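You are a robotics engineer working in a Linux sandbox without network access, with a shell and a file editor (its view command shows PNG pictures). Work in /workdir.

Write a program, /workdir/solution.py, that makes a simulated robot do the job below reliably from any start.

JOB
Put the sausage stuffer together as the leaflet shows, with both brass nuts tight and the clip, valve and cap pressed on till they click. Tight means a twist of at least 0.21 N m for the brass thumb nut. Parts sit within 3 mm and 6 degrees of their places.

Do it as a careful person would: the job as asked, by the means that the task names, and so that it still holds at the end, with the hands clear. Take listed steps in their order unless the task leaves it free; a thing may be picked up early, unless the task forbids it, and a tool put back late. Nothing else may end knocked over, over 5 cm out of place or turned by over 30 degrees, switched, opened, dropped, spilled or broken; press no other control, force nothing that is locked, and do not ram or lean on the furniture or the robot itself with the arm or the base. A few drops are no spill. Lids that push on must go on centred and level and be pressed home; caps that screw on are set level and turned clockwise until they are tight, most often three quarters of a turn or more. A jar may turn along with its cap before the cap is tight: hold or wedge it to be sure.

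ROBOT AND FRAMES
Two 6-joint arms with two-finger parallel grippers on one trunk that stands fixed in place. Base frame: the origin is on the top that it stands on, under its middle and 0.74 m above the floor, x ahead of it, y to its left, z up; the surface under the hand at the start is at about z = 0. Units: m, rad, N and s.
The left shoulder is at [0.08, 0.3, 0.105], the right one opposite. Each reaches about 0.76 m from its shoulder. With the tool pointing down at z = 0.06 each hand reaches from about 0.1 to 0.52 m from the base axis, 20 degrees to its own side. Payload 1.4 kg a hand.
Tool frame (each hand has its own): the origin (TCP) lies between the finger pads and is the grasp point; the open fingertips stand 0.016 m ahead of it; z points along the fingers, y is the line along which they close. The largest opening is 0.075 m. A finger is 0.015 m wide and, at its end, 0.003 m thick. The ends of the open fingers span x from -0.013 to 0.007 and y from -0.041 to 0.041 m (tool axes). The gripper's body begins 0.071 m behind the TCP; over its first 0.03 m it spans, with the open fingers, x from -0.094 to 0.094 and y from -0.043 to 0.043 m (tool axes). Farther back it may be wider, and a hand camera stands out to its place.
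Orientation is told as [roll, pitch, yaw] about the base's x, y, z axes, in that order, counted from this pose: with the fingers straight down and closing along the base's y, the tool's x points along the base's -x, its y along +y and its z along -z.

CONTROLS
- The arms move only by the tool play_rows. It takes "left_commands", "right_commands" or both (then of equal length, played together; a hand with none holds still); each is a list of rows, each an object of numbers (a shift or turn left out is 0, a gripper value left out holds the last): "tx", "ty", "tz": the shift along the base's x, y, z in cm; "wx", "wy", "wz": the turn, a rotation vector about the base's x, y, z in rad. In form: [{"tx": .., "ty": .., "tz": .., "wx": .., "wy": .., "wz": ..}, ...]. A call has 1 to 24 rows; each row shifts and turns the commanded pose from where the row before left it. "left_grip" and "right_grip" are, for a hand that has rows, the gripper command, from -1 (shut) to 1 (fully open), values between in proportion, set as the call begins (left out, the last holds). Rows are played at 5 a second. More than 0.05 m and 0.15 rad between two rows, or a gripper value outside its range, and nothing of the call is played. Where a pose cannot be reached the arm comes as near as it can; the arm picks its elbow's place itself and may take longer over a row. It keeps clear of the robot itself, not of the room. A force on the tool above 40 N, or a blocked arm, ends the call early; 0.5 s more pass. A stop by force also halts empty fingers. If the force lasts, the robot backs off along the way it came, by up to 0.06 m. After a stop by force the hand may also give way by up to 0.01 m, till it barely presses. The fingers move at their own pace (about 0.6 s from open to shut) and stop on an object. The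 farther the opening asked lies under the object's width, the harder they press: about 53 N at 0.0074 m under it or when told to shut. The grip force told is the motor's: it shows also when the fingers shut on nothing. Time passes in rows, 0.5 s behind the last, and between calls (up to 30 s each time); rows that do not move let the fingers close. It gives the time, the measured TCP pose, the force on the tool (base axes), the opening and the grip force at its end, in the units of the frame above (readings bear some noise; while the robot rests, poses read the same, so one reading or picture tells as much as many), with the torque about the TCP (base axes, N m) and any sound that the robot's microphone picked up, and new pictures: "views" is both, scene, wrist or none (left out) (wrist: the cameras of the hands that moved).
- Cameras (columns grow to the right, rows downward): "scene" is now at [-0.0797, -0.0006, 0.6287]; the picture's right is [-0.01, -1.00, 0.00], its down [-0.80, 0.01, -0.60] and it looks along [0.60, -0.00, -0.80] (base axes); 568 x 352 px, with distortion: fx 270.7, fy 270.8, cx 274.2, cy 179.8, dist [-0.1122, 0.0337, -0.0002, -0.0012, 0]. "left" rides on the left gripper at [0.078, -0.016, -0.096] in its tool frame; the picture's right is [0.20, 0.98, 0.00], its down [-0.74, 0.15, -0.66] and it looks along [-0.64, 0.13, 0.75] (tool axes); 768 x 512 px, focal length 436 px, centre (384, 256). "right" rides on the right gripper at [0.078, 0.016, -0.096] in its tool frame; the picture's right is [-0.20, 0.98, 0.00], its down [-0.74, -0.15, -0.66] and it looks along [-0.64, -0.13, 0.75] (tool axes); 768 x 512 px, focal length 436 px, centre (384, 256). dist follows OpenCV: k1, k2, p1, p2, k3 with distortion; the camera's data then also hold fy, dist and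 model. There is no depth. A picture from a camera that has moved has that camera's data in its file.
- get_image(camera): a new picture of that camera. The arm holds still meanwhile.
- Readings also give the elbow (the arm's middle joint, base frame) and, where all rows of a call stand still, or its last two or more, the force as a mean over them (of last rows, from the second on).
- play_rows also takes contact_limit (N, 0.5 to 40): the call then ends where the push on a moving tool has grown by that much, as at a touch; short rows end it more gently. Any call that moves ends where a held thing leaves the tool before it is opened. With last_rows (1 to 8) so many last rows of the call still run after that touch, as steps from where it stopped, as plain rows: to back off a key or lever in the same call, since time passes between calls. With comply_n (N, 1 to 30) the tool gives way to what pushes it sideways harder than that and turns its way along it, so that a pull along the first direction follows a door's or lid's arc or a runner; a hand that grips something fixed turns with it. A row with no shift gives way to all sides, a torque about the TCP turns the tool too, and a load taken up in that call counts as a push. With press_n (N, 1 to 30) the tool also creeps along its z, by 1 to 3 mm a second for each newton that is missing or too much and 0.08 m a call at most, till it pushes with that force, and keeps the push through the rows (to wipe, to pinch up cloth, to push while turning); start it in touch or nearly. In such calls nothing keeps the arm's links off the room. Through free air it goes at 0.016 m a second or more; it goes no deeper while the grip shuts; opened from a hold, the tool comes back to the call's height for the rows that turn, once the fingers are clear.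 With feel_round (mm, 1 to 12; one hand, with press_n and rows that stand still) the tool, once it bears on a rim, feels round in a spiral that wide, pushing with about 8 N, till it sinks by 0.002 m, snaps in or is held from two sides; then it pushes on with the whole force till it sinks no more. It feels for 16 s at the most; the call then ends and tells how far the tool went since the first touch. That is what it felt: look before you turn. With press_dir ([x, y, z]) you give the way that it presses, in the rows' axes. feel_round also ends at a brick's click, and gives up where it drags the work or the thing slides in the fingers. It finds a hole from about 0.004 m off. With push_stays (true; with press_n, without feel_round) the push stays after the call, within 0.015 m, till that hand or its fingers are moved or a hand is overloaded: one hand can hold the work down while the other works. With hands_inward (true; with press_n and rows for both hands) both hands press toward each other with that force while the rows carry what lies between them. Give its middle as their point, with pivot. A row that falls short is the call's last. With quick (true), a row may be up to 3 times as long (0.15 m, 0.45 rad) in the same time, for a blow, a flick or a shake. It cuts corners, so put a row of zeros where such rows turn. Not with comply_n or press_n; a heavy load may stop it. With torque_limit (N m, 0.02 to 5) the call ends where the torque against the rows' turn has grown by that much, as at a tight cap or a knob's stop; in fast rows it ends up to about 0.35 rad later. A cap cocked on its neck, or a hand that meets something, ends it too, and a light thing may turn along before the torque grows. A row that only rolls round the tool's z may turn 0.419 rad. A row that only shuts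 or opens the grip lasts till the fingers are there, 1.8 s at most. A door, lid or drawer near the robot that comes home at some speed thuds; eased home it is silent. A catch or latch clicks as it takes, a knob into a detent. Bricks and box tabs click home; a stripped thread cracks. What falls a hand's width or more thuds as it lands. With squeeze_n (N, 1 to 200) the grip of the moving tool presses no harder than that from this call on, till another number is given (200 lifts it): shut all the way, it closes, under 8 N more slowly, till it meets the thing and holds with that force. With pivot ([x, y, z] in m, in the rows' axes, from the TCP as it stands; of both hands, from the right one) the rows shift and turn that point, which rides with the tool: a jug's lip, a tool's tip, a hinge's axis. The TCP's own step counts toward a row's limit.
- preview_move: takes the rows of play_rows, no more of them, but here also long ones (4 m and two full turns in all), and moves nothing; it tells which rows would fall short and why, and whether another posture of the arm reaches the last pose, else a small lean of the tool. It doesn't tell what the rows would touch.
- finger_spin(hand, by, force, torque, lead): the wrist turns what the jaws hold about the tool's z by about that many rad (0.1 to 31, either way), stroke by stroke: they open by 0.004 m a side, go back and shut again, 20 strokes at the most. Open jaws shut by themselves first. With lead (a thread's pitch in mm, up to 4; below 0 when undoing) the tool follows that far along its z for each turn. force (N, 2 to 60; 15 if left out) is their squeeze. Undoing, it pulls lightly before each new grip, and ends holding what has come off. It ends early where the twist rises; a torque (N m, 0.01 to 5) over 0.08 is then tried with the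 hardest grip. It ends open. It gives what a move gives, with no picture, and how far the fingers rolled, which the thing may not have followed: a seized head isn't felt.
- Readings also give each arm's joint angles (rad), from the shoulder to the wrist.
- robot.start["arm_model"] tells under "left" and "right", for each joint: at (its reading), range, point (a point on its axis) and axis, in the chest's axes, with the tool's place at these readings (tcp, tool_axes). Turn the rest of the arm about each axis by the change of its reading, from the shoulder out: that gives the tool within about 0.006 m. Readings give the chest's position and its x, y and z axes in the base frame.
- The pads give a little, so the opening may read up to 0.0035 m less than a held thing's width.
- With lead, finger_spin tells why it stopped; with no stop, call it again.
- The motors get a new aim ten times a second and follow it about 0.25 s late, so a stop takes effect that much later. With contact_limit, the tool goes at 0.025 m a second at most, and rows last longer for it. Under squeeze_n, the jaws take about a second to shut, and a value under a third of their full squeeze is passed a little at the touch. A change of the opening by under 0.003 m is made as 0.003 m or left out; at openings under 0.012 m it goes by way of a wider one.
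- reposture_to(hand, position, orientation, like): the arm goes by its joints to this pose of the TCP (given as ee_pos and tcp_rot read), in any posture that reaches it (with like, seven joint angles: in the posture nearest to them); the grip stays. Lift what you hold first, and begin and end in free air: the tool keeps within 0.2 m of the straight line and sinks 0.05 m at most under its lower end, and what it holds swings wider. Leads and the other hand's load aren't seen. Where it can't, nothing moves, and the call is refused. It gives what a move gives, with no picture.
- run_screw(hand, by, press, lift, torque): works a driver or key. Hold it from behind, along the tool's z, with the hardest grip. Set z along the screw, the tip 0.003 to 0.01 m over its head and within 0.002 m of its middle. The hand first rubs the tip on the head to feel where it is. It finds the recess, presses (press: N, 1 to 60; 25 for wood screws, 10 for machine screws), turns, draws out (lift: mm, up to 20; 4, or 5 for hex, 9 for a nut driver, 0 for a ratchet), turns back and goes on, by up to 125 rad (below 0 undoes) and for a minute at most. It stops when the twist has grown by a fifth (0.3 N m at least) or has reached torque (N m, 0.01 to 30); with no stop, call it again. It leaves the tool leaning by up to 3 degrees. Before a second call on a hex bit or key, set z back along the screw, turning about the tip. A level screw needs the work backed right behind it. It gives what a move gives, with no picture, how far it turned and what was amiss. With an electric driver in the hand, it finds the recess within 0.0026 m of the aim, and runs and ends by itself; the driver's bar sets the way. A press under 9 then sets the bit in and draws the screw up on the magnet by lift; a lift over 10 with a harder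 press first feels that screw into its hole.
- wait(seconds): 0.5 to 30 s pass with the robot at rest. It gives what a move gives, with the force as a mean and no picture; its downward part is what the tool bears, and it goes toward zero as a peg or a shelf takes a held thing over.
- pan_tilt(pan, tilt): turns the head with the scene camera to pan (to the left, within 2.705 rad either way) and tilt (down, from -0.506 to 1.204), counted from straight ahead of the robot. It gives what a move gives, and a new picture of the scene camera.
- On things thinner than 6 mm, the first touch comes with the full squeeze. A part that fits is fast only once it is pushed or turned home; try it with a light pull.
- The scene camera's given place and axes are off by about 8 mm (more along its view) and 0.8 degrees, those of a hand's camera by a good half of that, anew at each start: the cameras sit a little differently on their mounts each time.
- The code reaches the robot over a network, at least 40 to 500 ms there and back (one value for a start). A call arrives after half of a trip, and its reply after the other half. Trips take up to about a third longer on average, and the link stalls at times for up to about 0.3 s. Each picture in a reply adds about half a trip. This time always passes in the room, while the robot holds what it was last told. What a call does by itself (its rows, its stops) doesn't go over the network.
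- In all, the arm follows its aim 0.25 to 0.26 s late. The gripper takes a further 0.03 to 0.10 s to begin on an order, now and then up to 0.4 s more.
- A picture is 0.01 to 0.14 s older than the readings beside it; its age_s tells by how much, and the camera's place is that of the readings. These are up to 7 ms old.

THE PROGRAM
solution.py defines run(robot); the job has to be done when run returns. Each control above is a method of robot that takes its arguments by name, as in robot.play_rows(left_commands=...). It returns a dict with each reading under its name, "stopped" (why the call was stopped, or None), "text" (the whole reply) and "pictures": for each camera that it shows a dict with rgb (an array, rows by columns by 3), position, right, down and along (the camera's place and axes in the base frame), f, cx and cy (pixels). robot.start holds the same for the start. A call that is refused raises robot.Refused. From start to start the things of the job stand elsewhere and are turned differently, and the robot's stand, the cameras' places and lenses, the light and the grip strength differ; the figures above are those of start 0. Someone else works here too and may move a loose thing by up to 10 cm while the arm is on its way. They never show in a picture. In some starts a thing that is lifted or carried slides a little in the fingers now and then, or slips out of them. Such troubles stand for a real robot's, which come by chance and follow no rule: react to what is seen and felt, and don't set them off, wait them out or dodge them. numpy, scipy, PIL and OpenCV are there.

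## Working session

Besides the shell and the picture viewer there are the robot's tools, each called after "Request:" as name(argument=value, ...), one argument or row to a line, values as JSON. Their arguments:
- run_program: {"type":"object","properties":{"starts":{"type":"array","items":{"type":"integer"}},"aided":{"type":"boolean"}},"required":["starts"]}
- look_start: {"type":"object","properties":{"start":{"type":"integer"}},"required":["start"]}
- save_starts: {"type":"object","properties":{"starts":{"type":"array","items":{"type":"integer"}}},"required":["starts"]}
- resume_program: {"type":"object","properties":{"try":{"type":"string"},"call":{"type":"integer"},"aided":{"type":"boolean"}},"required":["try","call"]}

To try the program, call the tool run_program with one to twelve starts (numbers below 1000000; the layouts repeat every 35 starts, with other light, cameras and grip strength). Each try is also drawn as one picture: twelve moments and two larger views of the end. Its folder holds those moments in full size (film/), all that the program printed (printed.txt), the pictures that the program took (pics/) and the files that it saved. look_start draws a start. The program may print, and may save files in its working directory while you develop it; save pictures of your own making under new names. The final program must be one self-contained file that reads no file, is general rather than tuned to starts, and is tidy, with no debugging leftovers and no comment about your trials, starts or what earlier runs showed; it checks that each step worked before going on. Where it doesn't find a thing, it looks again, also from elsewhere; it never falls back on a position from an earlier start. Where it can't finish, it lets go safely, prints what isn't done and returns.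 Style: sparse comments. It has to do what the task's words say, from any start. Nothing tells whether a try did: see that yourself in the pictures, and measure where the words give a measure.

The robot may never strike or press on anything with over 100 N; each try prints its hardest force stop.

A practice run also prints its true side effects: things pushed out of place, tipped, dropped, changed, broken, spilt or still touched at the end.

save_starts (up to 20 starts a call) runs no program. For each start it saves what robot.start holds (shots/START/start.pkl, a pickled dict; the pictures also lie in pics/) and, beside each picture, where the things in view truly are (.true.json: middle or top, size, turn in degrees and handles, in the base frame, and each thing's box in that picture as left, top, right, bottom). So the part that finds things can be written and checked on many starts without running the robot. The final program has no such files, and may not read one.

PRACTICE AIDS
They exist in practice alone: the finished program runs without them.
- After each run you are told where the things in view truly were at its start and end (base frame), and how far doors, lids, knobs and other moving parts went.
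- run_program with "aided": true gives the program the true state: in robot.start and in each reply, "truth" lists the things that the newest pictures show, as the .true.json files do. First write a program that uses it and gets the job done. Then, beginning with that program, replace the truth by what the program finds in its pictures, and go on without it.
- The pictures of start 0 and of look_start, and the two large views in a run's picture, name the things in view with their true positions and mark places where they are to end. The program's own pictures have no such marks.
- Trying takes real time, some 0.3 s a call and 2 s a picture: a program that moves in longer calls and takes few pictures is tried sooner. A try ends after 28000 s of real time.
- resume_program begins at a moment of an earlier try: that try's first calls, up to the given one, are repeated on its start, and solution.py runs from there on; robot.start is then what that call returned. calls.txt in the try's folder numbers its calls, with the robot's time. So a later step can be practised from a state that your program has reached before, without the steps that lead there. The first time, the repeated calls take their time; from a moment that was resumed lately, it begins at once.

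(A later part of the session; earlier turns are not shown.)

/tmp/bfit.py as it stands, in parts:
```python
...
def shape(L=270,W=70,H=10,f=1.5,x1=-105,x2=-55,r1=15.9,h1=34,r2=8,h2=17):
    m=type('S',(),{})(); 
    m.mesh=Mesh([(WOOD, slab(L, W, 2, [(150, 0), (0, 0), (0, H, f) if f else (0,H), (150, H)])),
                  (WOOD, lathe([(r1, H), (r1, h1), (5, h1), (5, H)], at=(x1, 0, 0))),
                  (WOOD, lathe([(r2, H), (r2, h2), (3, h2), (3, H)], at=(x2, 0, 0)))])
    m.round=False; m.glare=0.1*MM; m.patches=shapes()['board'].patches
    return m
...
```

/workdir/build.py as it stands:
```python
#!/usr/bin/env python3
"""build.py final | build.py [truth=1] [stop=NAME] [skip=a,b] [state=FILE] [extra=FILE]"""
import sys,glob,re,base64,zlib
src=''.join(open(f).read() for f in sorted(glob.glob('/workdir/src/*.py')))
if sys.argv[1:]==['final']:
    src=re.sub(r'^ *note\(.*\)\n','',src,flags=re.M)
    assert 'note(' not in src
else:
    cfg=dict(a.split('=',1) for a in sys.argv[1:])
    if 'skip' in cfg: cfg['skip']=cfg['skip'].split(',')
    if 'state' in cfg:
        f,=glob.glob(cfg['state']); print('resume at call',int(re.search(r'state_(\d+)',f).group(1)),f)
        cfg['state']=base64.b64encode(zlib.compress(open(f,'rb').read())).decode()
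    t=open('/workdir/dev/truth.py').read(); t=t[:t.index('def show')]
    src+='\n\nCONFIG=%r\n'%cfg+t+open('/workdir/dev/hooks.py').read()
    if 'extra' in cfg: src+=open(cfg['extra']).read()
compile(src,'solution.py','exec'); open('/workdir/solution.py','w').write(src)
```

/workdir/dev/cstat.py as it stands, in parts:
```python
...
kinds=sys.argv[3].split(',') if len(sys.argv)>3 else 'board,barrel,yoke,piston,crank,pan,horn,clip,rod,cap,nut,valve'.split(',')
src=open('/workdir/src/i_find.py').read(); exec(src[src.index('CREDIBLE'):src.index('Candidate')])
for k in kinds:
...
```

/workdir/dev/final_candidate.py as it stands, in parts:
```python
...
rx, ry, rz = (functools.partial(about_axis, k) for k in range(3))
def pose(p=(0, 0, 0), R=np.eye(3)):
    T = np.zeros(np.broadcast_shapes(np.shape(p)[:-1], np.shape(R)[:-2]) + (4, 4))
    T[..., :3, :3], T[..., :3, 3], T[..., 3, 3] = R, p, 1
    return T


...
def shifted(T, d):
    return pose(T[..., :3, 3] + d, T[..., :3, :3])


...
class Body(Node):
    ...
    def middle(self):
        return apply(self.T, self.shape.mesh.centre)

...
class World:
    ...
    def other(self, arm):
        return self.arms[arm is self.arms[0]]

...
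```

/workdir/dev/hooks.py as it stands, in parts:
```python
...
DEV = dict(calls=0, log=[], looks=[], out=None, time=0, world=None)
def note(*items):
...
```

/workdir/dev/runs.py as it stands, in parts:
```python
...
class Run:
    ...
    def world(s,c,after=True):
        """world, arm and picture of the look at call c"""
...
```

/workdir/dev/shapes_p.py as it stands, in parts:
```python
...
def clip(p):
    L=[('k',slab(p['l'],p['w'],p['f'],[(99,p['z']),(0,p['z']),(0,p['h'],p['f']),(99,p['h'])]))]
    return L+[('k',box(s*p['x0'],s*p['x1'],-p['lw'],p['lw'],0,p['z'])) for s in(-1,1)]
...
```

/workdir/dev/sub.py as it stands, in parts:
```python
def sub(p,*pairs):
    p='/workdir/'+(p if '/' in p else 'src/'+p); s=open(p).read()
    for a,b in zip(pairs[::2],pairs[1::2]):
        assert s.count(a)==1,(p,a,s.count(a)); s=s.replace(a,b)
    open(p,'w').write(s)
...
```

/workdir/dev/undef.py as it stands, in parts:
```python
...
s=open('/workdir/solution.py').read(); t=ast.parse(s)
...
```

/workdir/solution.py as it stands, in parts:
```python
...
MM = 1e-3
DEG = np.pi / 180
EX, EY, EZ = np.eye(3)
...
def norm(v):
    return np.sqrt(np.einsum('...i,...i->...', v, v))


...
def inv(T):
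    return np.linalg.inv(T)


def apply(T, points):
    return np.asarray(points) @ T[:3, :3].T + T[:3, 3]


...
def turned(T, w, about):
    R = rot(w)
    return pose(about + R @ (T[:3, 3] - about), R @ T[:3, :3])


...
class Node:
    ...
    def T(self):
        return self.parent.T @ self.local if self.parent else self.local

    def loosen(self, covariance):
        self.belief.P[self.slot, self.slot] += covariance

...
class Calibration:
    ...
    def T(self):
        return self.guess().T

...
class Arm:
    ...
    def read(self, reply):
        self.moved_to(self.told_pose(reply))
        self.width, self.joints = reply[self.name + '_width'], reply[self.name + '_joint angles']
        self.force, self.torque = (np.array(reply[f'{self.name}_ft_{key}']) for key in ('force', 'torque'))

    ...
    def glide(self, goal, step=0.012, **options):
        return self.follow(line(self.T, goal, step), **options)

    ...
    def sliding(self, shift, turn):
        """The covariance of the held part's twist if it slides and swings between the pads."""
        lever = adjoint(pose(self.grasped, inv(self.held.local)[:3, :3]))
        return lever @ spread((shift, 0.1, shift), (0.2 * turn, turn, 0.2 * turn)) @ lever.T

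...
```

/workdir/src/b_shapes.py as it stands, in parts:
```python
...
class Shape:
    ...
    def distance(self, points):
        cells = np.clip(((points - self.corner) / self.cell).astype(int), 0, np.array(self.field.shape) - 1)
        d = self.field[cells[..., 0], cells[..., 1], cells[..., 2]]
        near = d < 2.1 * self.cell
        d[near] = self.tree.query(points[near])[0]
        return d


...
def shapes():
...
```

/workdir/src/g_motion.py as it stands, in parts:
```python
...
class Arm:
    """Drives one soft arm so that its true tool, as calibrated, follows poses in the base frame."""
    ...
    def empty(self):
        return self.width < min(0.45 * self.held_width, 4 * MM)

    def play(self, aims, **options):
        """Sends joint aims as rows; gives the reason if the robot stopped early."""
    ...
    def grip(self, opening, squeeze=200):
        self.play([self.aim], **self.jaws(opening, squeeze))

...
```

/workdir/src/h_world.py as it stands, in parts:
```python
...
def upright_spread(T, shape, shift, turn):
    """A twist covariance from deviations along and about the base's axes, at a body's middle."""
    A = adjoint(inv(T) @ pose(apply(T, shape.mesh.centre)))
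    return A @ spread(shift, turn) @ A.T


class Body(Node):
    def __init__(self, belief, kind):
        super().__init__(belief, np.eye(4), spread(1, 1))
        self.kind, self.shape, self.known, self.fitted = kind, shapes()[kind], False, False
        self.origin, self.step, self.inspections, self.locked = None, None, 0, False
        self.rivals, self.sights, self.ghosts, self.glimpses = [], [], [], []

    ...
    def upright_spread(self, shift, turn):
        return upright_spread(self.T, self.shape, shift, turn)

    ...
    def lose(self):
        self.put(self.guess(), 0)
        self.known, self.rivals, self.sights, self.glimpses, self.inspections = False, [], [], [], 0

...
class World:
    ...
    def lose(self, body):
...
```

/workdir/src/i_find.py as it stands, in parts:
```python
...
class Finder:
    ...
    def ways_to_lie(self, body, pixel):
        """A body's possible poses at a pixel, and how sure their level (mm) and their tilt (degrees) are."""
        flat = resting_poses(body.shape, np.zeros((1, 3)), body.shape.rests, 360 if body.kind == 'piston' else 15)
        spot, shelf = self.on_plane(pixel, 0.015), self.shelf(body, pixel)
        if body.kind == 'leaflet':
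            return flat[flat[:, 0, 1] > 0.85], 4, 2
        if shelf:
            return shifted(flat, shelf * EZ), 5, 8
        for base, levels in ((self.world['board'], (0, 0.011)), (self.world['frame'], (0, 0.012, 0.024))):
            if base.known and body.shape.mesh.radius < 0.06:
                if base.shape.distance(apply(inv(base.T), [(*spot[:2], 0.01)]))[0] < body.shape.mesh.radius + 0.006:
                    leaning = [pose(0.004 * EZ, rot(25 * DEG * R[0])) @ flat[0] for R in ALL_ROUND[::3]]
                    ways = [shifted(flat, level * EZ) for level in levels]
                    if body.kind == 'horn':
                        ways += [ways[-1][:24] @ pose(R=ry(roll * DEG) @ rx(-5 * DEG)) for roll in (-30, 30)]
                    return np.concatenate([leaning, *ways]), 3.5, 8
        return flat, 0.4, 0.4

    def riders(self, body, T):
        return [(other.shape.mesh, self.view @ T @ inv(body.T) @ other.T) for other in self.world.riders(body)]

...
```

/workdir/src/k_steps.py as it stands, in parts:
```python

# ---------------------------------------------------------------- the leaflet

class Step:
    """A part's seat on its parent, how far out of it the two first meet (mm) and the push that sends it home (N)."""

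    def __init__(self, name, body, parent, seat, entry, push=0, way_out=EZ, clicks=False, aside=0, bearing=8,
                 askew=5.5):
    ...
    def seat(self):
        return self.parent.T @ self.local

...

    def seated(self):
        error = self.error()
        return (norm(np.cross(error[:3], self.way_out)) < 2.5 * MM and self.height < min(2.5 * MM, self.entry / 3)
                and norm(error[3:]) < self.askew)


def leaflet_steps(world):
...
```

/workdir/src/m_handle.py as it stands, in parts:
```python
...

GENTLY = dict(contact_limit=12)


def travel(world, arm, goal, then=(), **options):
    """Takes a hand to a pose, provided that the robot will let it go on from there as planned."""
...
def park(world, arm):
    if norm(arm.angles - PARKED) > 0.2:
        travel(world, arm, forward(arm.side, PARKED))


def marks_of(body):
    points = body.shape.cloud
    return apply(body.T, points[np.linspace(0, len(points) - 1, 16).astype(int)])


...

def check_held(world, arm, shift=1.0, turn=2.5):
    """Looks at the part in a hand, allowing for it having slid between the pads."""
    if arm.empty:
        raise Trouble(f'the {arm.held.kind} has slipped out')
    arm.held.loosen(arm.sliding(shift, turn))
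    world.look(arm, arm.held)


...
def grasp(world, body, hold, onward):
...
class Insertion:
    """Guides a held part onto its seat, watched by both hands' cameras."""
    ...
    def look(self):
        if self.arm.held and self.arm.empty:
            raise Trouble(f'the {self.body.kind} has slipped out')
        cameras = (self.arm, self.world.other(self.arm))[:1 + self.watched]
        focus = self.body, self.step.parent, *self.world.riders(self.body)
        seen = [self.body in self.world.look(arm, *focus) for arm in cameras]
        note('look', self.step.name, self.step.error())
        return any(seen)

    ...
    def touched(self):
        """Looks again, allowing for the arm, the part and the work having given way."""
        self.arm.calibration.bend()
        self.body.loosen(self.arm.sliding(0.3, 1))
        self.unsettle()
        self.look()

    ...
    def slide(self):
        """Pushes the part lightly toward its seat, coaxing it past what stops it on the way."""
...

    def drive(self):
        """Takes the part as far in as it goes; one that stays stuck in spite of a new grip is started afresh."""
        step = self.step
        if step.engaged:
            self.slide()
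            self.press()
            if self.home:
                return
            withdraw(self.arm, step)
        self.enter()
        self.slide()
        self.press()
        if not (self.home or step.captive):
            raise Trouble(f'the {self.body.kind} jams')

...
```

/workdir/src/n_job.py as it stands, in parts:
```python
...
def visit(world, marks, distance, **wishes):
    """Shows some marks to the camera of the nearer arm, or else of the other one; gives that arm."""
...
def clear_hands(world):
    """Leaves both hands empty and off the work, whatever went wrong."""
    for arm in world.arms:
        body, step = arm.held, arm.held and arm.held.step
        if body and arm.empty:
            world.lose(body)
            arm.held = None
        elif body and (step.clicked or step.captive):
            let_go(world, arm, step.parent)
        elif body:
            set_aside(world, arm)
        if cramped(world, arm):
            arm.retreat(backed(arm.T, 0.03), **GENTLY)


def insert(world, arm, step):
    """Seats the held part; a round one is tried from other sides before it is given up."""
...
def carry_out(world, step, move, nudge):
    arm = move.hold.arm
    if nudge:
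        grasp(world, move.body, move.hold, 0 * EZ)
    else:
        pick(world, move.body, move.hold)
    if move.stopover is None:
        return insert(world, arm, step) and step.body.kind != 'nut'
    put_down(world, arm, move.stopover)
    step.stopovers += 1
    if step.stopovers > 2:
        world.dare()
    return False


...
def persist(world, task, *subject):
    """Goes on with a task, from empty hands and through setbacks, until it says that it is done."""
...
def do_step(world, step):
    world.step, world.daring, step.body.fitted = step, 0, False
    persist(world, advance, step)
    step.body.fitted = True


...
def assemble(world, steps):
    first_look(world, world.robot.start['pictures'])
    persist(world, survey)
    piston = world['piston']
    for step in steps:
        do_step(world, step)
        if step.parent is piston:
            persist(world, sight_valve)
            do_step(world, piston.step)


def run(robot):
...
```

View /tmp/m.png

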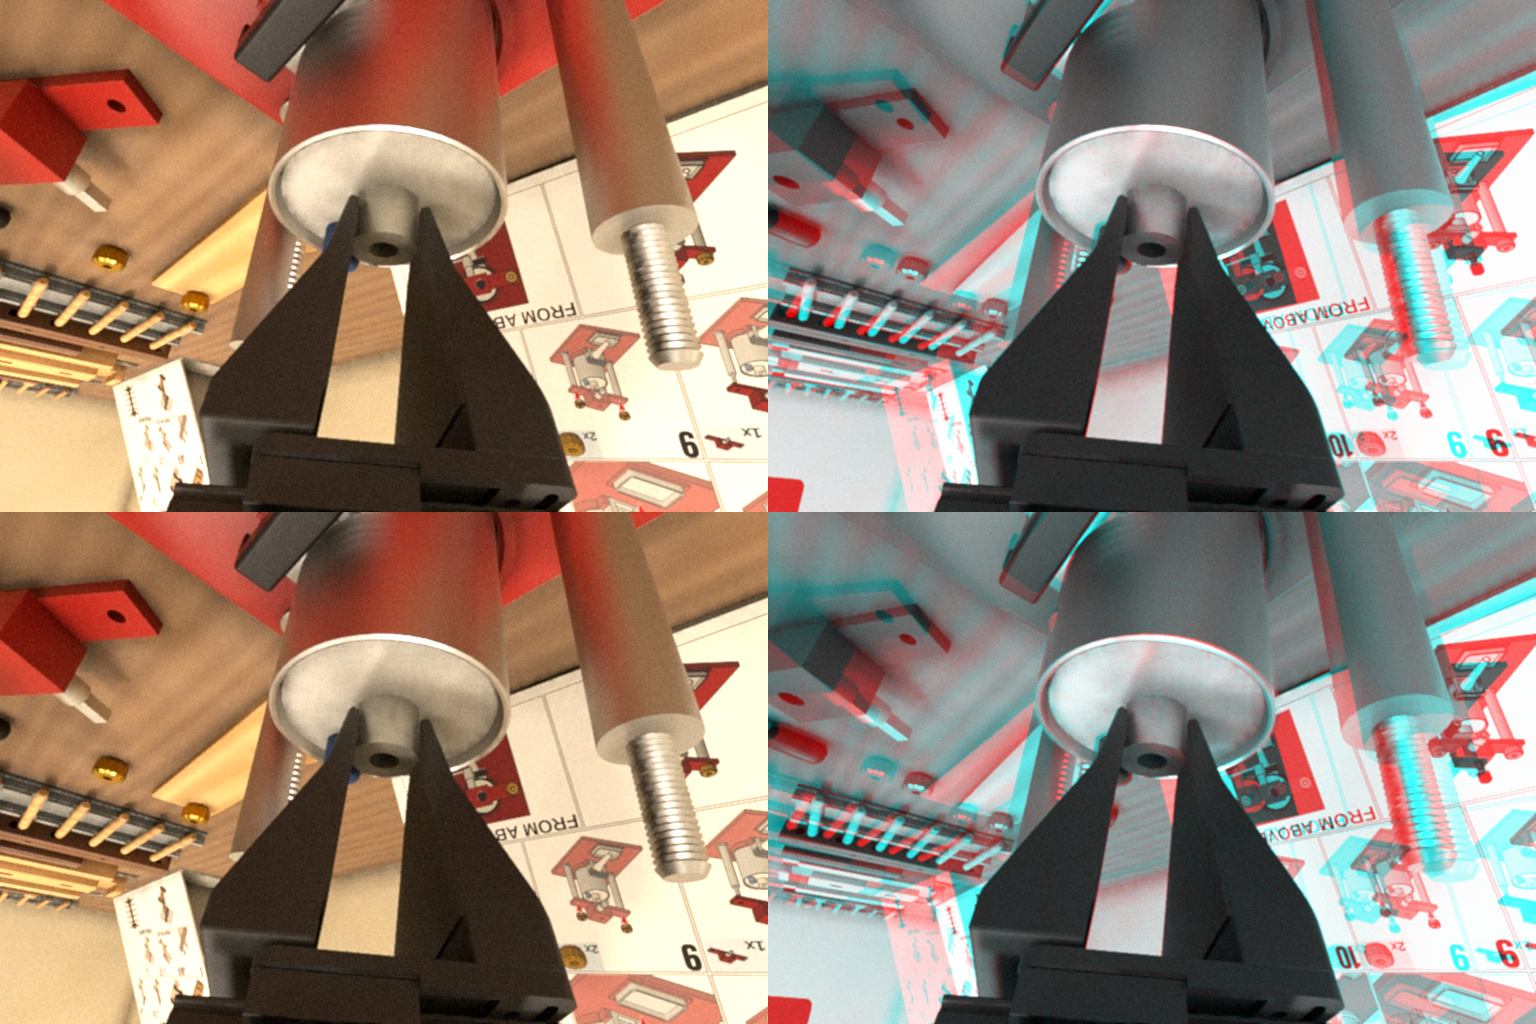

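```bash
cd /workdir && cat dev/hooks.py | head -150; grep -n "def barrel_shape" -A13 src/b_shapes.py; grep -n "pan=\|def pan_shape" -A6 src/b_shapes.py | head -30; sed -n 14,45p src/b_shapes.py; grep -n "def turned" -A4 src/a_geometry.py; grep -n "askew\|stopovers" src/*.py
```

```text
# ================================================================ dev hooks
import pickle, resource, time, traceback, base64, zlib, io
np.set_printoptions(linewidth=220, suppress=True, precision=2)
DEV = dict(calls=0, log=[], looks=[], out=None, time=0, world=None)


def note(*items):
    if DEV.get('held') is not None:
        return DEV['held'].append(items)
    text = []
    if items[0] == 'rivals' and not items[2]:
        return
    if items[0] == 'candidate':
        items = ('      cand', items[1].kind, items[2], 'shown', items[3], 'apart', items[4], apply(items[5].camera.T @ items[2].T, items[1].shape.mesh.centre) / MM)
    for x in items:
        if isinstance(x, np.ndarray) and x.shape == (6,):
            x = '[%.1f %.1f %.1f | %.1f %.1f %.1f]' % (*x[:3] / MM, *x[3:] / DEG)
        elif isinstance(x, (float, np.floating)):
            x = '%.2f' % x
        text.append(str(x))
    if DEV['out']:
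        DEV['out'].write('#%d %.0fs %s\n' % (DEV['calls'], DEV['time'], ' '.join(text)))
        DEV['out'].flush()


class Recorder:
    def __init__(self, robot):
        self.robot, self.start, self.Refused = robot, robot.start, robot.Refused
        if CONFIG.get('state'):
            self.start = dict(robot.start, pictures={c: robot.get_image(camera=c)['pictures'][c] for c in ('left', 'right', 'scene')})
        self.keep('start', {}, self.start)

    def keep(self, name, kw, reply):
        slim = dict(reply)
        slim['pictures'] = {k: {a: b for a, b in v.items() if a != 'rgb'} for k, v in reply.get('pictures', {}).items()}
        DEV['log'].append((DEV['calls'], name, kw, slim))
        things = reply.get('truth') or []
        for t in things['things'] if isinstance(things, dict) else things:
            DEV.setdefault('truth', {})[t['name'], t['centre'][0] > 0 and 'nut' in t['name'] and tuple(np.round(t['centre'], 2))] = t
        DEV['time'], DEV['reply'] = reply.get('time_s', DEV['time']), reply

    def __getattr__(self, name):
        def call(**kw):
            reply = getattr(self.robot, name)(**kw)
            DEV['calls'] += 1
            self.keep(name, kw, reply)
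            odd = [t for t in reply["text"].splitlines() if not t.startswith(("stops so far", 'left_', 'right_', 'left joi', 'right joi', 'time_s', 'chest', 'head', 'every row', 'stops so far'))]
            if odd and name != 'get_image':
                note('   reply:', re.sub('; the commanded pose now[^/]*', '', ' / '.join(odd))[:300])
            return reply
        return call


def snapshot(world):
    state = dict(P=world.belief.P, calls=DEV['calls'], relief=world.relief, head=world.head.local, arms=[], bodies=[],
                 grids=(world.unseen.astype(np.float16), world.clutter.astype(np.float16), world.paper), locked=[b.locked for b in world.bodies], more=[(b.rivals, b.sights[:1] + b.sights[1:][-30:], b.ghosts, b.origin) for b in world.bodies])
    owners = [a.calibration for a in world.arms] + world.bodies
    for a in world.arms:
        state['arms'].append((a.calibration.values, a.calibration.q, a.calibration.slack, a.camera.local, a.aim, a.bias,
                              a.camera.table_tone, a.doubt, world.bodies.index(a.held) if a.held else None,
                              getattr(a, 'grasped', None)))
    for b in world.bodies:
        state['bodies'].append((b.local, owners.index(b.parent) if b.parent else None, b.known, b.fitted))
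    return pickle.loads(pickle.dumps(state))


def checkpoint(world, name):
    pickle.dump(snapshot(world), open('state_%04d_%s.pkl' % (DEV['calls'], name.replace(' ', '_')), 'wb'))


_look = World.look
world_relief = lambda w: w.relief


def _logged_look(self, arm, *focus):
    before = snapshot(self)
    found = _look(self, arm, *focus)
    before['P'], before['relief'], before['grids'] = before['P'].astype(np.float32), world_relief(self), None
    DEV['looks'].append((DEV['calls'], arm.name, [self.bodies.index(b) for b in focus], before,
                         dict(snapshot(self), P=None, grids=None, relief=before['relief']), [a.width for a in self.arms]))
    return found


World.look = _logged_look


def restore(world, state):
    owners = [a.calibration for a in world.arms] + world.bodies
    world.belief.P, world.relief, world.head.local, DEV['calls'] = state['P'], state.get('relief', world.relief), state['head'], state['calls']
    for a, s in zip(world.arms, state['arms']):
        (a.calibration.values, a.calibration.q, a.calibration.slack, a.camera.local, a.aim, a.bias, a.camera.table_tone,
         a.doubt, held, a.grasped) = s
        a.calibration.cached = None
        a.camera.samples = [None] * 99
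        a.held = None if held is None else world.bodies[held]
    for b, (b.local, parent, b.known, b.fitted) in zip(world.bodies, state['bodies']):
        b.parent = None if parent is None else owners[parent]
    for b, locked in zip(world.bodies, state.get('locked', [b.fitted and b.kind in ('clip', 'valve', 'cap') for b in world.bodies])):
        b.locked = locked
    if state.get('grids'):
        world.unseen, world.clutter, world.paper = state['grids'][0].astype(float), state['grids'][1].astype(float), state['grids'][2]
    for b, more in zip(world.bodies, state.get('more', [([], [EX, EY], [], None)] * 20)):
        b.rivals, b.sights, b.ghosts, b.origin = [list(m) for m in more[:3]] + [more[3]]


_measure = World.measure
Sighting.__str__ = lambda s: 'sup %.2f col %.2f len %d sur %.1f' % (s.support, s.colour, s.length, s.surprise)


def _logged_measure(self, picture, camera, body, in_focus):
    before, DEV['held'] = body.T, []
    try:
        there = _measure(self, picture, camera, body, in_focus)
    finally:
        held, DEV['held'] = DEV['held'], None
    for items in held:
        if items[-1] or not there:
            note(*items[:3], 'LOOSE' if items[3] else '', twist_between(before, body.T) if there else '')
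    return there


World.measure = _logged_measure


_do_step, _run, _survey, _sight_valve = do_step, run, survey, sight_valve
if CONFIG.get('state'):
    first_look = lambda *a: None
ATTEMPTS = int(CONFIG.get('setbacks', ATTEMPTS))


def sight_valve(world):
    return _sight_valve(world) if DEV.get('begun') else True


def do_step(world, step):
    if step.body.fitted and not (step.body.kind == 'piston' and DEV.get('begun')):
        return
    DEV['begun'] = True
    checkpoint(world, step.name)
    if step.name == CONFIG.get('stop'):
        raise KeyboardInterrupt
    note('=====', step.name)
    _do_step(world, step)


def survey(world):
    DEV['world'] = world
    if CONFIG.get('state'):
70:def barrel_shape():
71-    lofts = [(MEAT, lathe([(37.3, 95), (37.3, 71), (0, 71)], n=72)),
72-             (STEEL, lathe([(0, 0), (39.5, 0), (39.5, 95), (37.3, 95)], n=72)),
73-             (STEEL, box(-22, 22, -45.4, -33, 3.5, 41)), (STEEL, box(-22, 22, -53.4, -45.4, 3.5, 6.5))]
74-    for s in (-1, 1):
75-        lofts += [(STEEL, box(s * 18, s * 22.1, -53.4, -45.4, 6.5, 41)),
76-                  (STEEL, box(s * 13.5, s * 18, -53.4, -50.6, 6.5, 39))]
77-    return Shape(lofts, sites=[Site(R @ (38.4, 0, 85), R @ EX, 2.2, 1, 10) for R in ALL_ROUND],
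78-                 lean=40, glare=0.4, key=(MEAT, (0, 0, 95)))
79-
80-
81-def horn_shape():
82-    flange = prism([(16.9 * x, 16.9 * y, 4.5) for x, y in ((1, -1), (1, 1), (-1, 1), (-1, -1))], 0, 4, R=FRONT)
83-    tube = lathe([(12.6, 4), (8.05, 32.5), (6.6, 86), (5.4, 86), (5.4, 60)], R=FRONT)
145:        pan=Shape([(STEEL, slab(72, 50, 4.7, pan))], HALF_TURN, lean=60, glare=0.8,
146-                  sites=[Site((0, 0, 8), EY, 50, 12, 6), Site((34.8, 0, 8), EX, 2.4, 8, 6, 1),
147-                         Site((0, 23.8, 8), EY, 2.4, 12, 6, 1), Site((-34.8, 0, 8), EX, 2.4, 8, 6, 1),
148-                         Site((0, -23.8, 8), EY, 2.4, 12, 6, 1)]),
149-        valve=Shape([(BLUE, lathe(valve, n=24))], ALL_ROUND, lying[1:], [Site((0, 0, 7.5), EX, 14, 0, 7)],
150-                    rough=SLANTS),
151-        nut=Shape([(BRASS, lathe(nut))], ALL_ROUND, lying, [Site((0, 0, 10.4), EX, 27.4, 0, 5.3)], glare=0.25,
Site = collections.namedtuple('Site', 'centre axis width half_length half_height cost rough', defaults=[0, False])


class Shape:
    """A part's looks and bulk, the turns that leave it alike, how it can lie and where it can be pinched."""

    def __init__(self, lofts, alike=(UPRIGHT,), rests=(UPRIGHT,), sites=(), lean=180, glare=0.1, key=None, rough=(),
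                 lathed=False):
        self.mesh, self.glare, self.lathed = Mesh(lofts), glare * MM, lathed or len(alike) > 4
        self.rough_sites = [self.rough_site(axis) for axis in rough]
        self.alike, self.round, self.sites, self.lean = pose(R=np.array(alike)), len(alike) > 4, sites, lean
        self.rests = [pose(-(self.mesh.vertices @ R[2]).min() * EZ, R) for R in rests]
        self.cell = np.clip(self.mesh.radius / 30, 2.5 * MM, 6 * MM)
        skin = self.mesh.surface(self.cell / 2.5)[0]
        self.tree, self.corner = cKDTree(skin), skin.min(0) - 0.08
        empty = np.ones(np.ceil((skin.max(0) + 0.08 - self.corner) / self.cell).astype(int), bool)
        empty[tuple(((skin - self.corner) / self.cell).astype(int).T)] = False
        self.field = (ndimage.distance_transform_edt(empty) * self.cell).astype(np.float32)
        self.cloud = self.mesh.surface(np.clip(self.mesh.radius / 10, 3 * MM, 8 * MM))[0]
        self.corners = np.array(list(itertools.product(*zip(skin.min(0), skin.max(0)))))
        self.patches = self.mesh.surface(self.mesh.radius / 12)
        self.key, point = key or (lofts[0][0], self.patches[0][self.patches[2] == lofts[0][0]].mean(0) / MM)
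        self.key_point = np.multiply(point, MM)

    def rough_site(self, axis):
        """A pinch across the whole part, which may turn it but gets it out of a corner."""
        reach = (self.mesh.vertices - self.mesh.centre) @ axis
        centre = self.mesh.centre + axis * (reach.max() + reach.min()) / 2
        return Site(centre / MM, axis, round(np.ptp(reach) / MM), 3, 3, 5 + 4 * abs(axis[0] * axis[2]), True)

    def angle_between(self, A, B):
        """How far two poses are turned from each other, short of the turns that leave the part alike."""
70:def turned(T, w, about):
71-    R = rot(w)
72-    return pose(about + R @ (T[:3, 3] - about), R @ T[:3, :3])
73-
74-
src/k_steps.py:9:                 askew=5.5):
src/k_steps.py:13:        self.forward, self.bearing, self.askew, self.stopovers, body.step = aside * MM, bearing, askew * DEG, 0, self
src/k_steps.py:74:                and norm(error[3:]) < self.askew)
src/k_steps.py:80:    return [Step('drip pan', world['pan'], frame, (0, -115, 14), 3.2, askew=2),
src/k_steps.py:84:            Step('piston', piston, barrel, (0, 0, 73), 22, 12, askew=2),
src/n_job.py:175:    step.stopovers += 1
src/n_job.py:176:    if step.stopovers > 2:
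```

```bash
cd /workdir && cp -r src /tmp/src_047 && cp solution.py dev/solution_047.py && sed -n 150,230p dev/hooks.py && sed -n 46,68p src/b_shapes.py && python3 - <<'E'
import sys; sys.path.insert(0,'dev')
from sub import *
sub('k_steps.py',
"""        self.forward, self.bearing, self.askew, self.stopovers, body.step = aside * MM, bearing, askew * DEG, 0, self
""",
"""        self.forward, self.bearing, self.askew, body.step = aside * MM, bearing, askew, self
        self.stopovers, self.nudges = 0, 0
""",
"""    def seated(self):
        error = self.error()
        return (norm(np.cross(error[:3], self.way_out)) < 2.5 * MM and self.height < min(2.5 * MM, self.entry / 3)
                and norm(error[3:]) < self.askew)
""",
"""    def seated(self):
        \"\"\"Whether the part is on its seat; one that resists being straightened need only be within the tolerance.\"\"\"
        error, askew = self.error(), np.clip(self.askew + 1.2 * (self.nudges - 1), self.askew, ASKEW)
        return (norm(np.cross(error[:3], self.way_out)) < 2.5 * MM and self.height < min(2.5 * MM, self.entry / 3)
                and norm(error[3:]) < askew * DEG)
""",
"askew=5.5):","askew=ASKEW):",
"""the leaflet

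class Step:""","""the leaflet

ASKEW = 5.5


class Step:""")
sub('m_handle.py',
'''def check_held(world, arm, shift=1.0, turn=2.5):
    """Looks at the part in a hand, allowing for it having slid between the pads."""
    if arm.empty:
''','''def slipped_out(world, arm):
    """Whether the held part is gone. Fingers on a thin wall may read as shut, so there the camera decides."""
    body = arm.held
    if not (body and arm.empty):
        return False
    if arm.held_width > THIN_WALL:
        return True
    body.loosen(arm.sliding(1, 2))
    if body not in world.look(arm, body):
        return True
    return body.shape.distance(apply(inv(body.local), FINGERTIPS)).min() > 2.5 * MM


def check_held(world, arm, shift=1.0, turn=2.5):
    """Looks at the part in a hand, allowing for it having slid between the pads."""
    if slipped_out(world, arm):
''',
"""GENTLY = dict(contact_limit=12)
""","""GENTLY = dict(contact_limit=12)
THIN_WALL, FINGERTIPS = 5 * MM, np.arange(0, 16, 2)[:, None] * MM * EZ
""",
"        if self.arm.held and self.arm.empty:\n","        if slipped_out(self.world, self.arm):\n",
'''    def drive(self):
''','''    def wring(self):
        """Turns a part that has not followed the hand past its place, and eases it out a little if that is in vain."""
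        step = self.step
        goal = turned(self.goal(5 * MM * (step.nudges > 5)), -step.error()[5] * step.out, step.seat[:3, 3])
        self.arm.glide(goal, 0.002, contact_limit=15)
        self.touched()

    def drive(self):
''',
"""        if step.engaged:
            self.slide()
""","""        if step.engaged:
            if self.body.kind == 'piston' and step.nudges > 1:
                self.wring()
            self.slide()
""")
sub('n_job.py',
"""        if body and arm.empty:
            world.lose(body)
            arm.held = None
""","""        if slipped_out(world, arm):
            world.lose(body)
            arm.held, body.dropped = None, True
""",
"""        grasp(world, move.body, move.hold, 0 * EZ)
""","""        grasp(world, move.body, move.hold, 0 * EZ)
        step.nudges += 1
""",
'''def sight_valve(world):
    """Finds how far the piston was turned or lifted while the valve was pressed in."""
    piston, valve, tried, found = world['piston'], world['valve'], [], set()
    piston.fitted = False
    piston.loosen(piston.upright_spread((0.2, 0.2, 0.7), (0.4, 0.4, 8)))
    while len(tried) < 3 and not {piston, valve} <= found:
        arm = visit(world, marks_of(valve), 0.18, unlike=tried, subject=valve)
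        if arm is None:
            break
        found |= world.look(arm, piston, valve)
        tried.append(valve.middle - arm.camera.T[:3, 3])
    note('piston', piston.step.error())
    if len(tried) == 3 and piston not in found:
        world.lose(piston)
    return True
''','''def sight_again(world, step):
    """Finds how far a seated part was moved by the work that followed."""
    body, focus, tried, found = step.body, [step.body, *world.riders(step.body)], [], set()
    body.fitted, step.nudges = False, 0
    body.loosen(body.upright_spread((0.2, 0.2, 0.7), (0.4, 0.4, 8)))
    while len(tried) < 3 and not set(focus) <= found:
        arm = visit(world, marks_of(focus[-1]), 0.18, unlike=tried, subject=focus[-1])
        if arm is None:
            break
        found |= world.look(arm, *focus)
        tried.append(focus[-1].middle - arm.camera.T[:3, 3])
    note('again', step.name, step.error())
    if len(tried) == 3 and body not in found:
        world.lose(body)
    return True


def redo_step(world, step):
    persist(world, sight_again, step)
    do_step(world, step)
''',
"""    piston = world['piston']
    for step in steps:
        do_step(world, step)
        if step.parent is piston:
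            persist(world, sight_valve)
            do_step(world, piston.step)
""","""    for step in steps:
        do_step(world, step)
        if step.body.kind == 'valve':
            redo_step(world, step.parent.step)
        if step.body.kind == 'barrel' and step.body.dropped:
            redo_step(world, world['pan'].step)
""")
sub('h_world.py',
"self.origin, self.step, self.inspections, self.locked = None, None, 0, False",
"self.origin, self.step, self.inspections, self.locked, self.dropped = None, None, 0, False, False")
sub('i_find.py',
"            if base.known and body.shape.mesh.radius < 0.06:\n",
"            if base.known and (body.shape.mesh.radius < 0.06 or body.kind == 'barrel' and body.dropped):\n")
E
sed -i 's/_sight_valve/_sight_again/g; s/def sight_valve(world):/def sight_again(world, step):/; s/_sight_again(world) if/_sight_again(world, step) if/; s/survey, sight_valve/survey, sight_again/' dev/hooks.py; grep -n "sight_" dev/hooks.py; ./build.py final && python3 dev/undef.py; awk 'length>120' solution.py; python3 -c "
exec(open('/workdir/dev/lib.py').read())
print({k:round(s.mesh.radius,3) for k,s in shapes().items()}, len(shapes()['barrel'].rests))"; grep -n "riders" src/*.py | wc -l
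```

```text
    if CONFIG.get('state'):
        restore(world, pickle.loads(zlib.decompress(base64.b64decode(CONFIG['state']))))
        DEV['calls'] += 3
    else:
        _survey(world)
        DEV['survey'] = 'survey %.0fs %d views' % (DEV['time'], len(DEV['looks']))
        report = []
        for b in world.bodies:
            ts = [t for t in DEV.get('truth', {}).values() if TN.get(t['name']) == b.kind]
            if not b.known:
                report.append(b.kind + ':NONE')
            elif ts:
                t = min(ts, key=lambda t: norm(b.middle - t['centre']))
                Ts = truth_poses(t)[1]
                d, a = norm(b.middle - apply(Ts[0], b.shape.mesh.centre)) / MM, min(b.shape.angle_between(b.T, T) for T in Ts) / DEG
                note('found', b.kind, b.middle / MM, d, a, len(b.rivals), not b.doubtful)
                if d > (14 if b.kind != 'leaflet' else 40) or a > (6 if len(Ts) == 1 else 20) or b.doubtful:
                    report.append('%s:%.0fmm/%.0fdeg/r%d' % (b.kind, d, a, len(b.rivals)))
        print(DEV['survey'], *report)
    for body in world.parts[1:]:
        if body.step.name in CONFIG.get('skip', ()):
            body.fitted = True
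    return True


def run(robot):
    DEV['out'] = open('log.txt', 'w')
    t0 = time.time()
    try:
        _run(Recorder(robot))
    except KeyboardInterrupt:
        pass
    except Exception:
        note(traceback.format_exc())
        print(traceback.format_exc().splitlines()[-1])
    print('calls', DEV['calls'], 'robot %.0fs real %.0fs cpu %.0fs' % (DEV['time'], time.time() - t0, time.process_time()),
          'MB', resource.getrusage(0).ru_maxrss >> 10)
    checkpoint(DEV['world'], 'end')
    pickle.dump(DEV['log'], open('log.pkl', 'wb'))
    pickle.dump(DEV['looks'], open('looks.pkl', 'wb'))
        traces = np.einsum('nij,ij->n', self.alike[:, :3, :3], A[:3, :3].T @ B[:3, :3])
        return np.arccos(np.clip(A[:3, 2] @ B[:3, 2] if self.lathed else (traces.max() - 1) / 2, -1, 1))

    def distance(self, points):
        cells = np.clip(((points - self.corner) / self.cell).astype(int), 0, np.array(self.field.shape) - 1)
        d = self.field[cells[..., 0], cells[..., 1], cells[..., 2]]
        near = d < 2.1 * self.cell
        d[near] = self.tree.query(points[near])[0]
        return d


def frame_shape():
    ring = [[(r * np.cos(a), r * np.sin(a), z) for r, z in ((39.7, 14), (39.7, 25.8), (46, 25.8), (46, 14))]
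            for a in np.linspace(-54.6, 234.6, 56) * DEG]
    rim = [[(x * (37.1 + out), y * (26.3 + out) - 115, z) for x, y in ((1, -1), (1, 1), (-1, 1), (-1, -1))]
           for out, z in ((3.3, 14), (3.3, 17.2), (0, 17.2), (0, 14))]
    post = [(12, 14), (12, 17.8), (9, 20.1), (9, 144), (3.7, 144), (3.7, 170), (2.5, 171.3), (0, 171.3)]
    lofts = [(RED, slab(179.7, 209.6, 4.1, [(120, 1.4), (0, 1.4, 4.2), (0, 14, 4.2), (120, 14)], at=(0, -45, 0))),
             (RED, np.array(ring)), (RED, np.array(rim))]
    for s in (-1, 1):
        lofts += [(RED, box(s * 23.5, s * 29.8, -51.7, -34.3, 14, 27.4)), (STEEL, lathe(post, at=(s * 70, 0, 0)))]
    return Shape(lofts, glare=0.3)

127:_do_step, _run, _survey, _sight_again = do_step, run, survey, sight_again
133:def sight_again(world, step):
134:    return _sight_again(world, step) if DEV.get('begun') else True
undefined set()
once ['__matmul__', '__getitem__'] []
{'frame': np.float64(0.159), 'barrel': np.float64(0.068), 'horn': np.float64(0.048), 'clip': np.float64(0.028), 'piston': np.float64(0.04), 'yoke': np.float64(0.097), 'crank': np.float64(0.056), 'rod': np.float64(0.065), 'board': np.float64(0.14), 'leaflet': np.float64(0.257), 'pan': np.float64(0.042), 'valve': np.float64(0.012), 'nut': np.float64(0.015), 'cap': np.float64(0.015)} 1
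8
```

```bash
cd /workdir && cat > dev/x_drop.py <<'E'

_irun, _empty, _redo = Insertion.run, Arm.empty.fget, redo_step
def _forced_run(self):
    world, arm = self.world, self.arm
    if self.body.kind == 'barrel':
        DEV['barrels'] = DEV.get('barrels', 0) + 1
        if DEV['barrels'] == 1:
            k = int(abs(world['frame'].middle[0]) * 1e5) % 3
            at = np.array([(-70, -95, 40), (-45, -110, 45), (60, -100, 40)][k]) * MM
            note('FORCED DROP', k)
            park(world, world.other(arm))
            travel(world, arm, world['frame'].T @ pose(at) @ inv(self.body.local))
            arm.grip(0.012); arm.play([arm.aim] * 3); arm.glide(shifted(arm.T, 0.03 * EZ)); arm.grip(0)
        else:
            DEV['fake'] = True
    return _irun(self)
Insertion.run = _forced_run
Arm.empty = property(lambda a: _empty(a) or bool(DEV.get('fake') and a.held and a.held.kind == 'barrel'))
def redo_step(world, step):
    if step.name == 'piston':
        persist(world, sight_again, step)
        step.local = step.local @ pose(R=rz(step.error()[5] + 7 * DEG))
        step.nudges = 1 + 4 * (int(abs(world['frame'].middle[1]) * 1e5) % 2)
        note('FORCED WRING', step.nudges, step.local[1, 0] / DEG)
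        print('piston aim', step.local[1, 0] / DEG)
        step.body.fitted = False
        return do_step(world, step)
    step.body.fitted = False
    _redo(world, step)
E
./build.py "stop=yoke" "skip=horn,clip" setbacks=4 extra=dev/x_drop.py
```

```text
(no output)
```

Request:
run_program(
  starts=[479,480,488,476],
)

```text
start 479: the program ran to its end; ended at 908 s after 608 calls; force stops 0; side effects: none; picture: runs/048_start479/film.png
truly, at the start (base frame, m): stuffer frame middle [0.338, 0.142, 0.086], turned -93.0 degrees; drip pan middle [0.122, 0.423, 0.007], turned 170.0 degrees; filled barrel middle [0.358, 0.327, 0.048], turned -140.0 degrees; stuffing horn middle [0.232, 0.37, 0.012], turned -115.0 degrees; piston middle [0.567, 0.486, 0.018], turned 84.0 degrees; gear yoke middle [0.279, -0.079, 0.023], turned 52.0 degrees; toothed rod middle [0.438, -0.02, 0.075], turned -90.0 degrees; crank middle [0.232, -0.249, 0.01], turned 71.0 degrees; horn clip middle [0.201, 0.503, 0.009], turned 162.0 degrees; air valve middle [0.489, -0.132, 0.007], turned -10.0 degrees; brass thumb nut middle [0.449, -0.244, 0.019], turned -23.0 degrees; brass thumb nut middle [0.356, -0.228, 0.009], turned -75.0 degrees; rod cap middle [0.532, -0.153, 0.011], turned -76.0 degrees; drying arm middle [0.398, -0.397, 0.019], turned -90.0 degrees; drying arm middle [0.438, -0.397, 0.019], turned -90.0 degrees; drying arm middle [0.358, -0.397, 0.019], turned -90.0 degrees
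truly, at the end (base frame, m): stuffer frame middle [0.339, 0.14, 0.086], turned -92.0 degrees; drip pan middle [0.27, 0.143, 0.022], turned 88.0 degrees; filled barrel middle [0.377, 0.139, 0.063], turned -92.0 degrees; stuffing horn middle [0.232, 0.37, 0.012], turned -115.0 degrees; piston middle [0.383, 0.139, 0.106], turned -92.0 degrees; gear yoke middle [0.192, -0.065, 0.023], turned 49.0 degrees; toothed rod middle [0.438, -0.02, 0.075], turned -90.0 degrees; crank middle [0.232, -0.249, 0.01], turned 71.0 degrees; horn clip middle [0.201, 0.503, 0.009], turned 162.0 degrees; air valve middle [0.382, 0.114, 0.111], turned -105.0 degrees; brass thumb nut middle [0.449, -0.244, 0.019], turned -23.0 degrees; brass thumb nut middle [0.356, -0.228, 0.009], turned -75.0 degrees; rod cap middle [0.532, -0.153, 0.011], turned -76.0 degrees; leaflet middle [0.622, 0.196, 0.133], turned -98.0 degrees; parts board middle [0.438, -0.125, 0.017], turned -90.0 degrees
survey 204s 13 views
piston aim -0.8104864176224158
calls 608 robot 907s real 1466s cpu 235s MB 409

start 480: the program ran to its end; ended at 1005 s after 654 calls; force stops 0; side effects: none; picture: runs/048_start480/film.png
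truly, at the start (base frame, m): stuffer frame middle [0.381, 0.058, 0.086], turned -96.0 degrees; drip pan middle [0.199, 0.116, 0.007], turned -46.0 degrees; filled barrel middle [0.354, 0.411, 0.048], turned -13.0 degrees; stuffing horn middle [0.334, 0.234, 0.012], turned -107.0 degrees; piston middle [0.585, 0.37, 0.018], turned 133.0 degrees; gear yoke middle [0.228, -0.183, 0.023], turned 21.0 degrees; toothed rod middle [0.438, -0.12, 0.075], turned -90.0 degrees; crank middle [0.216, -0.345, 0.01], turned -22.0 degrees; horn clip middle [0.453, 0.254, 0.009], turned -161.0 degrees; air valve middle [0.395, -0.346, 0.007], turned 86.0 degrees; brass thumb nut middle [0.448, -0.35, 0.019], turned 137.0 degrees; brass thumb nut middle [0.512, -0.228, 0.009], turned -173.0 degrees; rod cap middle [0.229, -0.077, 0.011], turned -13.0 degrees; parts board middle [0.438, -0.225, 0.017], turned -90.0 degrees; drying arm middle [0.398, -0.497, 0.019], turned -90.0 degrees; drying arm middle [0.438, -0.497, 0.019], turned -90.0 degrees
truly, at the end (base frame, m): stuffer frame middle [0.381, 0.058, 0.086], turned -96.0 degrees; drip pan middle [0.311, 0.065, 0.022], turned -96.0 degrees; filled barrel middle [0.419, 0.053, 0.063], turned -98.0 degrees; stuffing horn middle [0.337, 0.247, 0.012], turned -87.0 degrees; piston middle [0.425, 0.053, 0.106], turned -90.0 degrees; gear yoke middle [0.228, -0.183, 0.023], turned 21.0 degrees; toothed rod middle [0.438, -0.12, 0.075], turned -90.0 degrees; crank middle [0.211, -0.274, 0.01], turned -18.0 degrees; horn clip middle [0.453, 0.254, 0.009], turned -161.0 degrees; air valve middle [0.425, 0.028, 0.111], turned 161.0 degrees; brass thumb nut middle [0.448, -0.35, 0.019], turned 137.0 degrees; brass thumb nut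 middle [0.512, -0.228, 0.009], turned -173.0 degrees; rod cap middle [0.229, -0.077, 0.011], turned -13.0 degrees; leaflet middle [0.631, 0.02, 0.133], turned -88.0 degrees; parts board middle [0.438, -0.225, 0.017], turned -90.0 degrees; broccoli rabe bundle middle [0.393, 0.555, 0.026], turned 50.0 degrees
survey 423s 32 views
piston aim 7.1236317781378355
calls 654 robot 1004s real 1396s cpu 233s MB 394

start 488: the program ran to its end; ended at 862 s after 563 calls; force stops 0; side effects: none; picture: runs/048_start488/film.png
truly, at the start (base frame, m): stuffer frame middle [0.387, 0.032, 0.086], turned -89.0 degrees; drip pan middle [0.188, 0.333, 0.007], turned 122.0 degrees; filled barrel middle [0.184, 0.163, 0.048], turned 6.0 degrees; stuffing horn middle [0.3, 0.301, 0.012], turned -84.0 degrees; piston middle [0.418, 0.297, 0.018], turned -13.0 degrees; gear yoke middle [0.168, -0.155, 0.023], turned -160.0 degrees; toothed rod middle [0.438, -0.12, 0.075], turned -90.0 degrees; crank middle [0.305, -0.309, 0.01], turned 161.0 degrees; horn clip middle [0.593, 0.396, 0.009], turned 98.0 degrees; air valve middle [0.386, -0.295, 0.007], turned -42.0 degrees; brass thumb nut middle [0.593, -0.169, 0.009], turned -52.0 degrees; brass thumb nut middle [0.315, -0.206, 0.009], turned 50.0 degrees; rod cap middle [0.499, -0.174, 0.011], turned 144.0 degrees; parts board middle [0.438, -0.225, 0.017], turned -90.0 degrees; drying arm middle [0.398, -0.497, 0.019], turned -90.0 degrees; drying arm middle [0.438, -0.497, 0.019], turned -90.0 degrees
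truly, at the end (base frame, m): stuffer frame middle [0.387, 0.032, 0.086], turned -89.0 degrees; drip pan middle [0.317, 0.03, 0.022], turned 92.0 degrees; filled barrel middle [0.425, 0.033, 0.063], turned -90.0 degrees; stuffing horn middle [0.3, 0.301, 0.012], turned -84.0 degrees; piston middle [0.432, 0.032, 0.106], turned -83.0 degrees; gear yoke middle [0.168, -0.155, 0.023], turned -160.0 degrees; toothed rod middle [0.438, -0.12, 0.075], turned -90.0 degrees; crank middle [0.305, -0.309, 0.01], turned 161.0 degrees; horn clip middle [0.593, 0.396, 0.009], turned 98.0 degrees; air valve middle [0.434, 0.008, 0.111], turned -176.0 degrees; brass thumb nut middle [0.593, -0.169, 0.009], turned -52.0 degrees; brass thumb nut middle [0.315, -0.206, 0.009], turned 50.0 degrees; rod cap middle [0.499, -0.174, 0.011], turned 144.0 degrees; leaflet middle [0.632, 0.089, 0.133], turned -91.0 degrees; parts board middle [0.438, -0.225, 0.017], turned -90.0 degrees
survey 219s 16 views leaflet:NONE
piston aim 5.362101733240304
calls 563 robot 861s real 1322s cpu 217s MB 579

start 476: the program ran to its end; ended at 1501 s after 894 calls; force stops 0; side effects: none; picture: runs/048_start476/film.png
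truly, at the start (base frame, m): stuffer frame middle [0.39, -0.039, 0.086], turned -93.0 degrees; drip pan middle [0.189, 0.052, 0.007], turned -9.0 degrees; filled barrel middle [0.442, 0.129, 0.048], turned 115.0 degrees; stuffing horn middle [0.274, 0.183, 0.012], turned -57.0 degrees; piston middle [0.186, 0.294, 0.018], turned 118.0 degrees; gear yoke middle [0.258, -0.312, 0.023], turned 30.0 degrees; toothed rod middle [0.414, -0.258, 0.075], turned -85.0 degrees; crank middle [0.234, -0.453, 0.01], turned 167.0 degrees; horn clip middle [0.458, 0.238, 0.009], turned -46.0 degrees; air valve middle [0.482, -0.16, 0.007], turned 172.0 degrees; brass thumb nut middle [0.321, -0.185, 0.009], turned -178.0 degrees; brass thumb nut middle [0.66, -0.35, 0.009], turned -107.0 degrees; rod cap middle [0.205, -0.177, 0.011], turned 107.0 degrees; parts board middle [0.424, -0.362, 0.017], turned -85.0 degrees; broccoli rabe bundle middle [0.393, 0.455, 0.026], turned 50.0 degrees; broccoli rabe bundle middle [0.323, 0.455, 0.026], turned -20.0 degrees
truly, at the end (base frame, m): stuffer frame middle [0.39, -0.039, 0.086], turned -93.0 degrees; drip pan middle [0.321, -0.037, 0.022], turned -92.0 degrees; filled barrel middle [0.307, 0.082, 0.056], turned -113.0 degrees; stuffing horn middle [0.274, 0.183, 0.012], turned -57.0 degrees; piston middle [0.186, 0.294, 0.018], turned 118.0 degrees; gear yoke middle [0.258, -0.312, 0.023], turned 30.0 degrees; toothed rod middle [0.414, -0.258, 0.075], turned -85.0 degrees; crank middle [0.234, -0.453, 0.01], turned 167.0 degrees; horn clip middle [0.458, 0.238, 0.009], turned -46.0 degrees; air valve middle [0.482, -0.16, 0.007], turned 172.0 degrees; brass thumb nut middle [0.321, -0.185, 0.009], turned -178.0 degrees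; brass thumb nut middle [0.66, -0.35, 0.009], turned -107.0 degrees; rod cap middle [0.205, -0.177, 0.011], turned 107.0 degrees; broccoli rabe bundle middle [0.323, 0.455, 0.026], turned -20.0 degrees; broccoli rabe bundle middle [0.253, 0.455, 0.026], turned -90.0 degrees; broccoli rabe bundle middle [0.393, 0.455, 0.026], turned 50.0 degrees
survey 215s 16 views
Not done, as the barrel is nowhere to be seen: barrel, piston, valve, yoke, first nut, second nut, rod, cap, crank
calls 891 robot 1501s real 1795s cpu 240s MB 579
```

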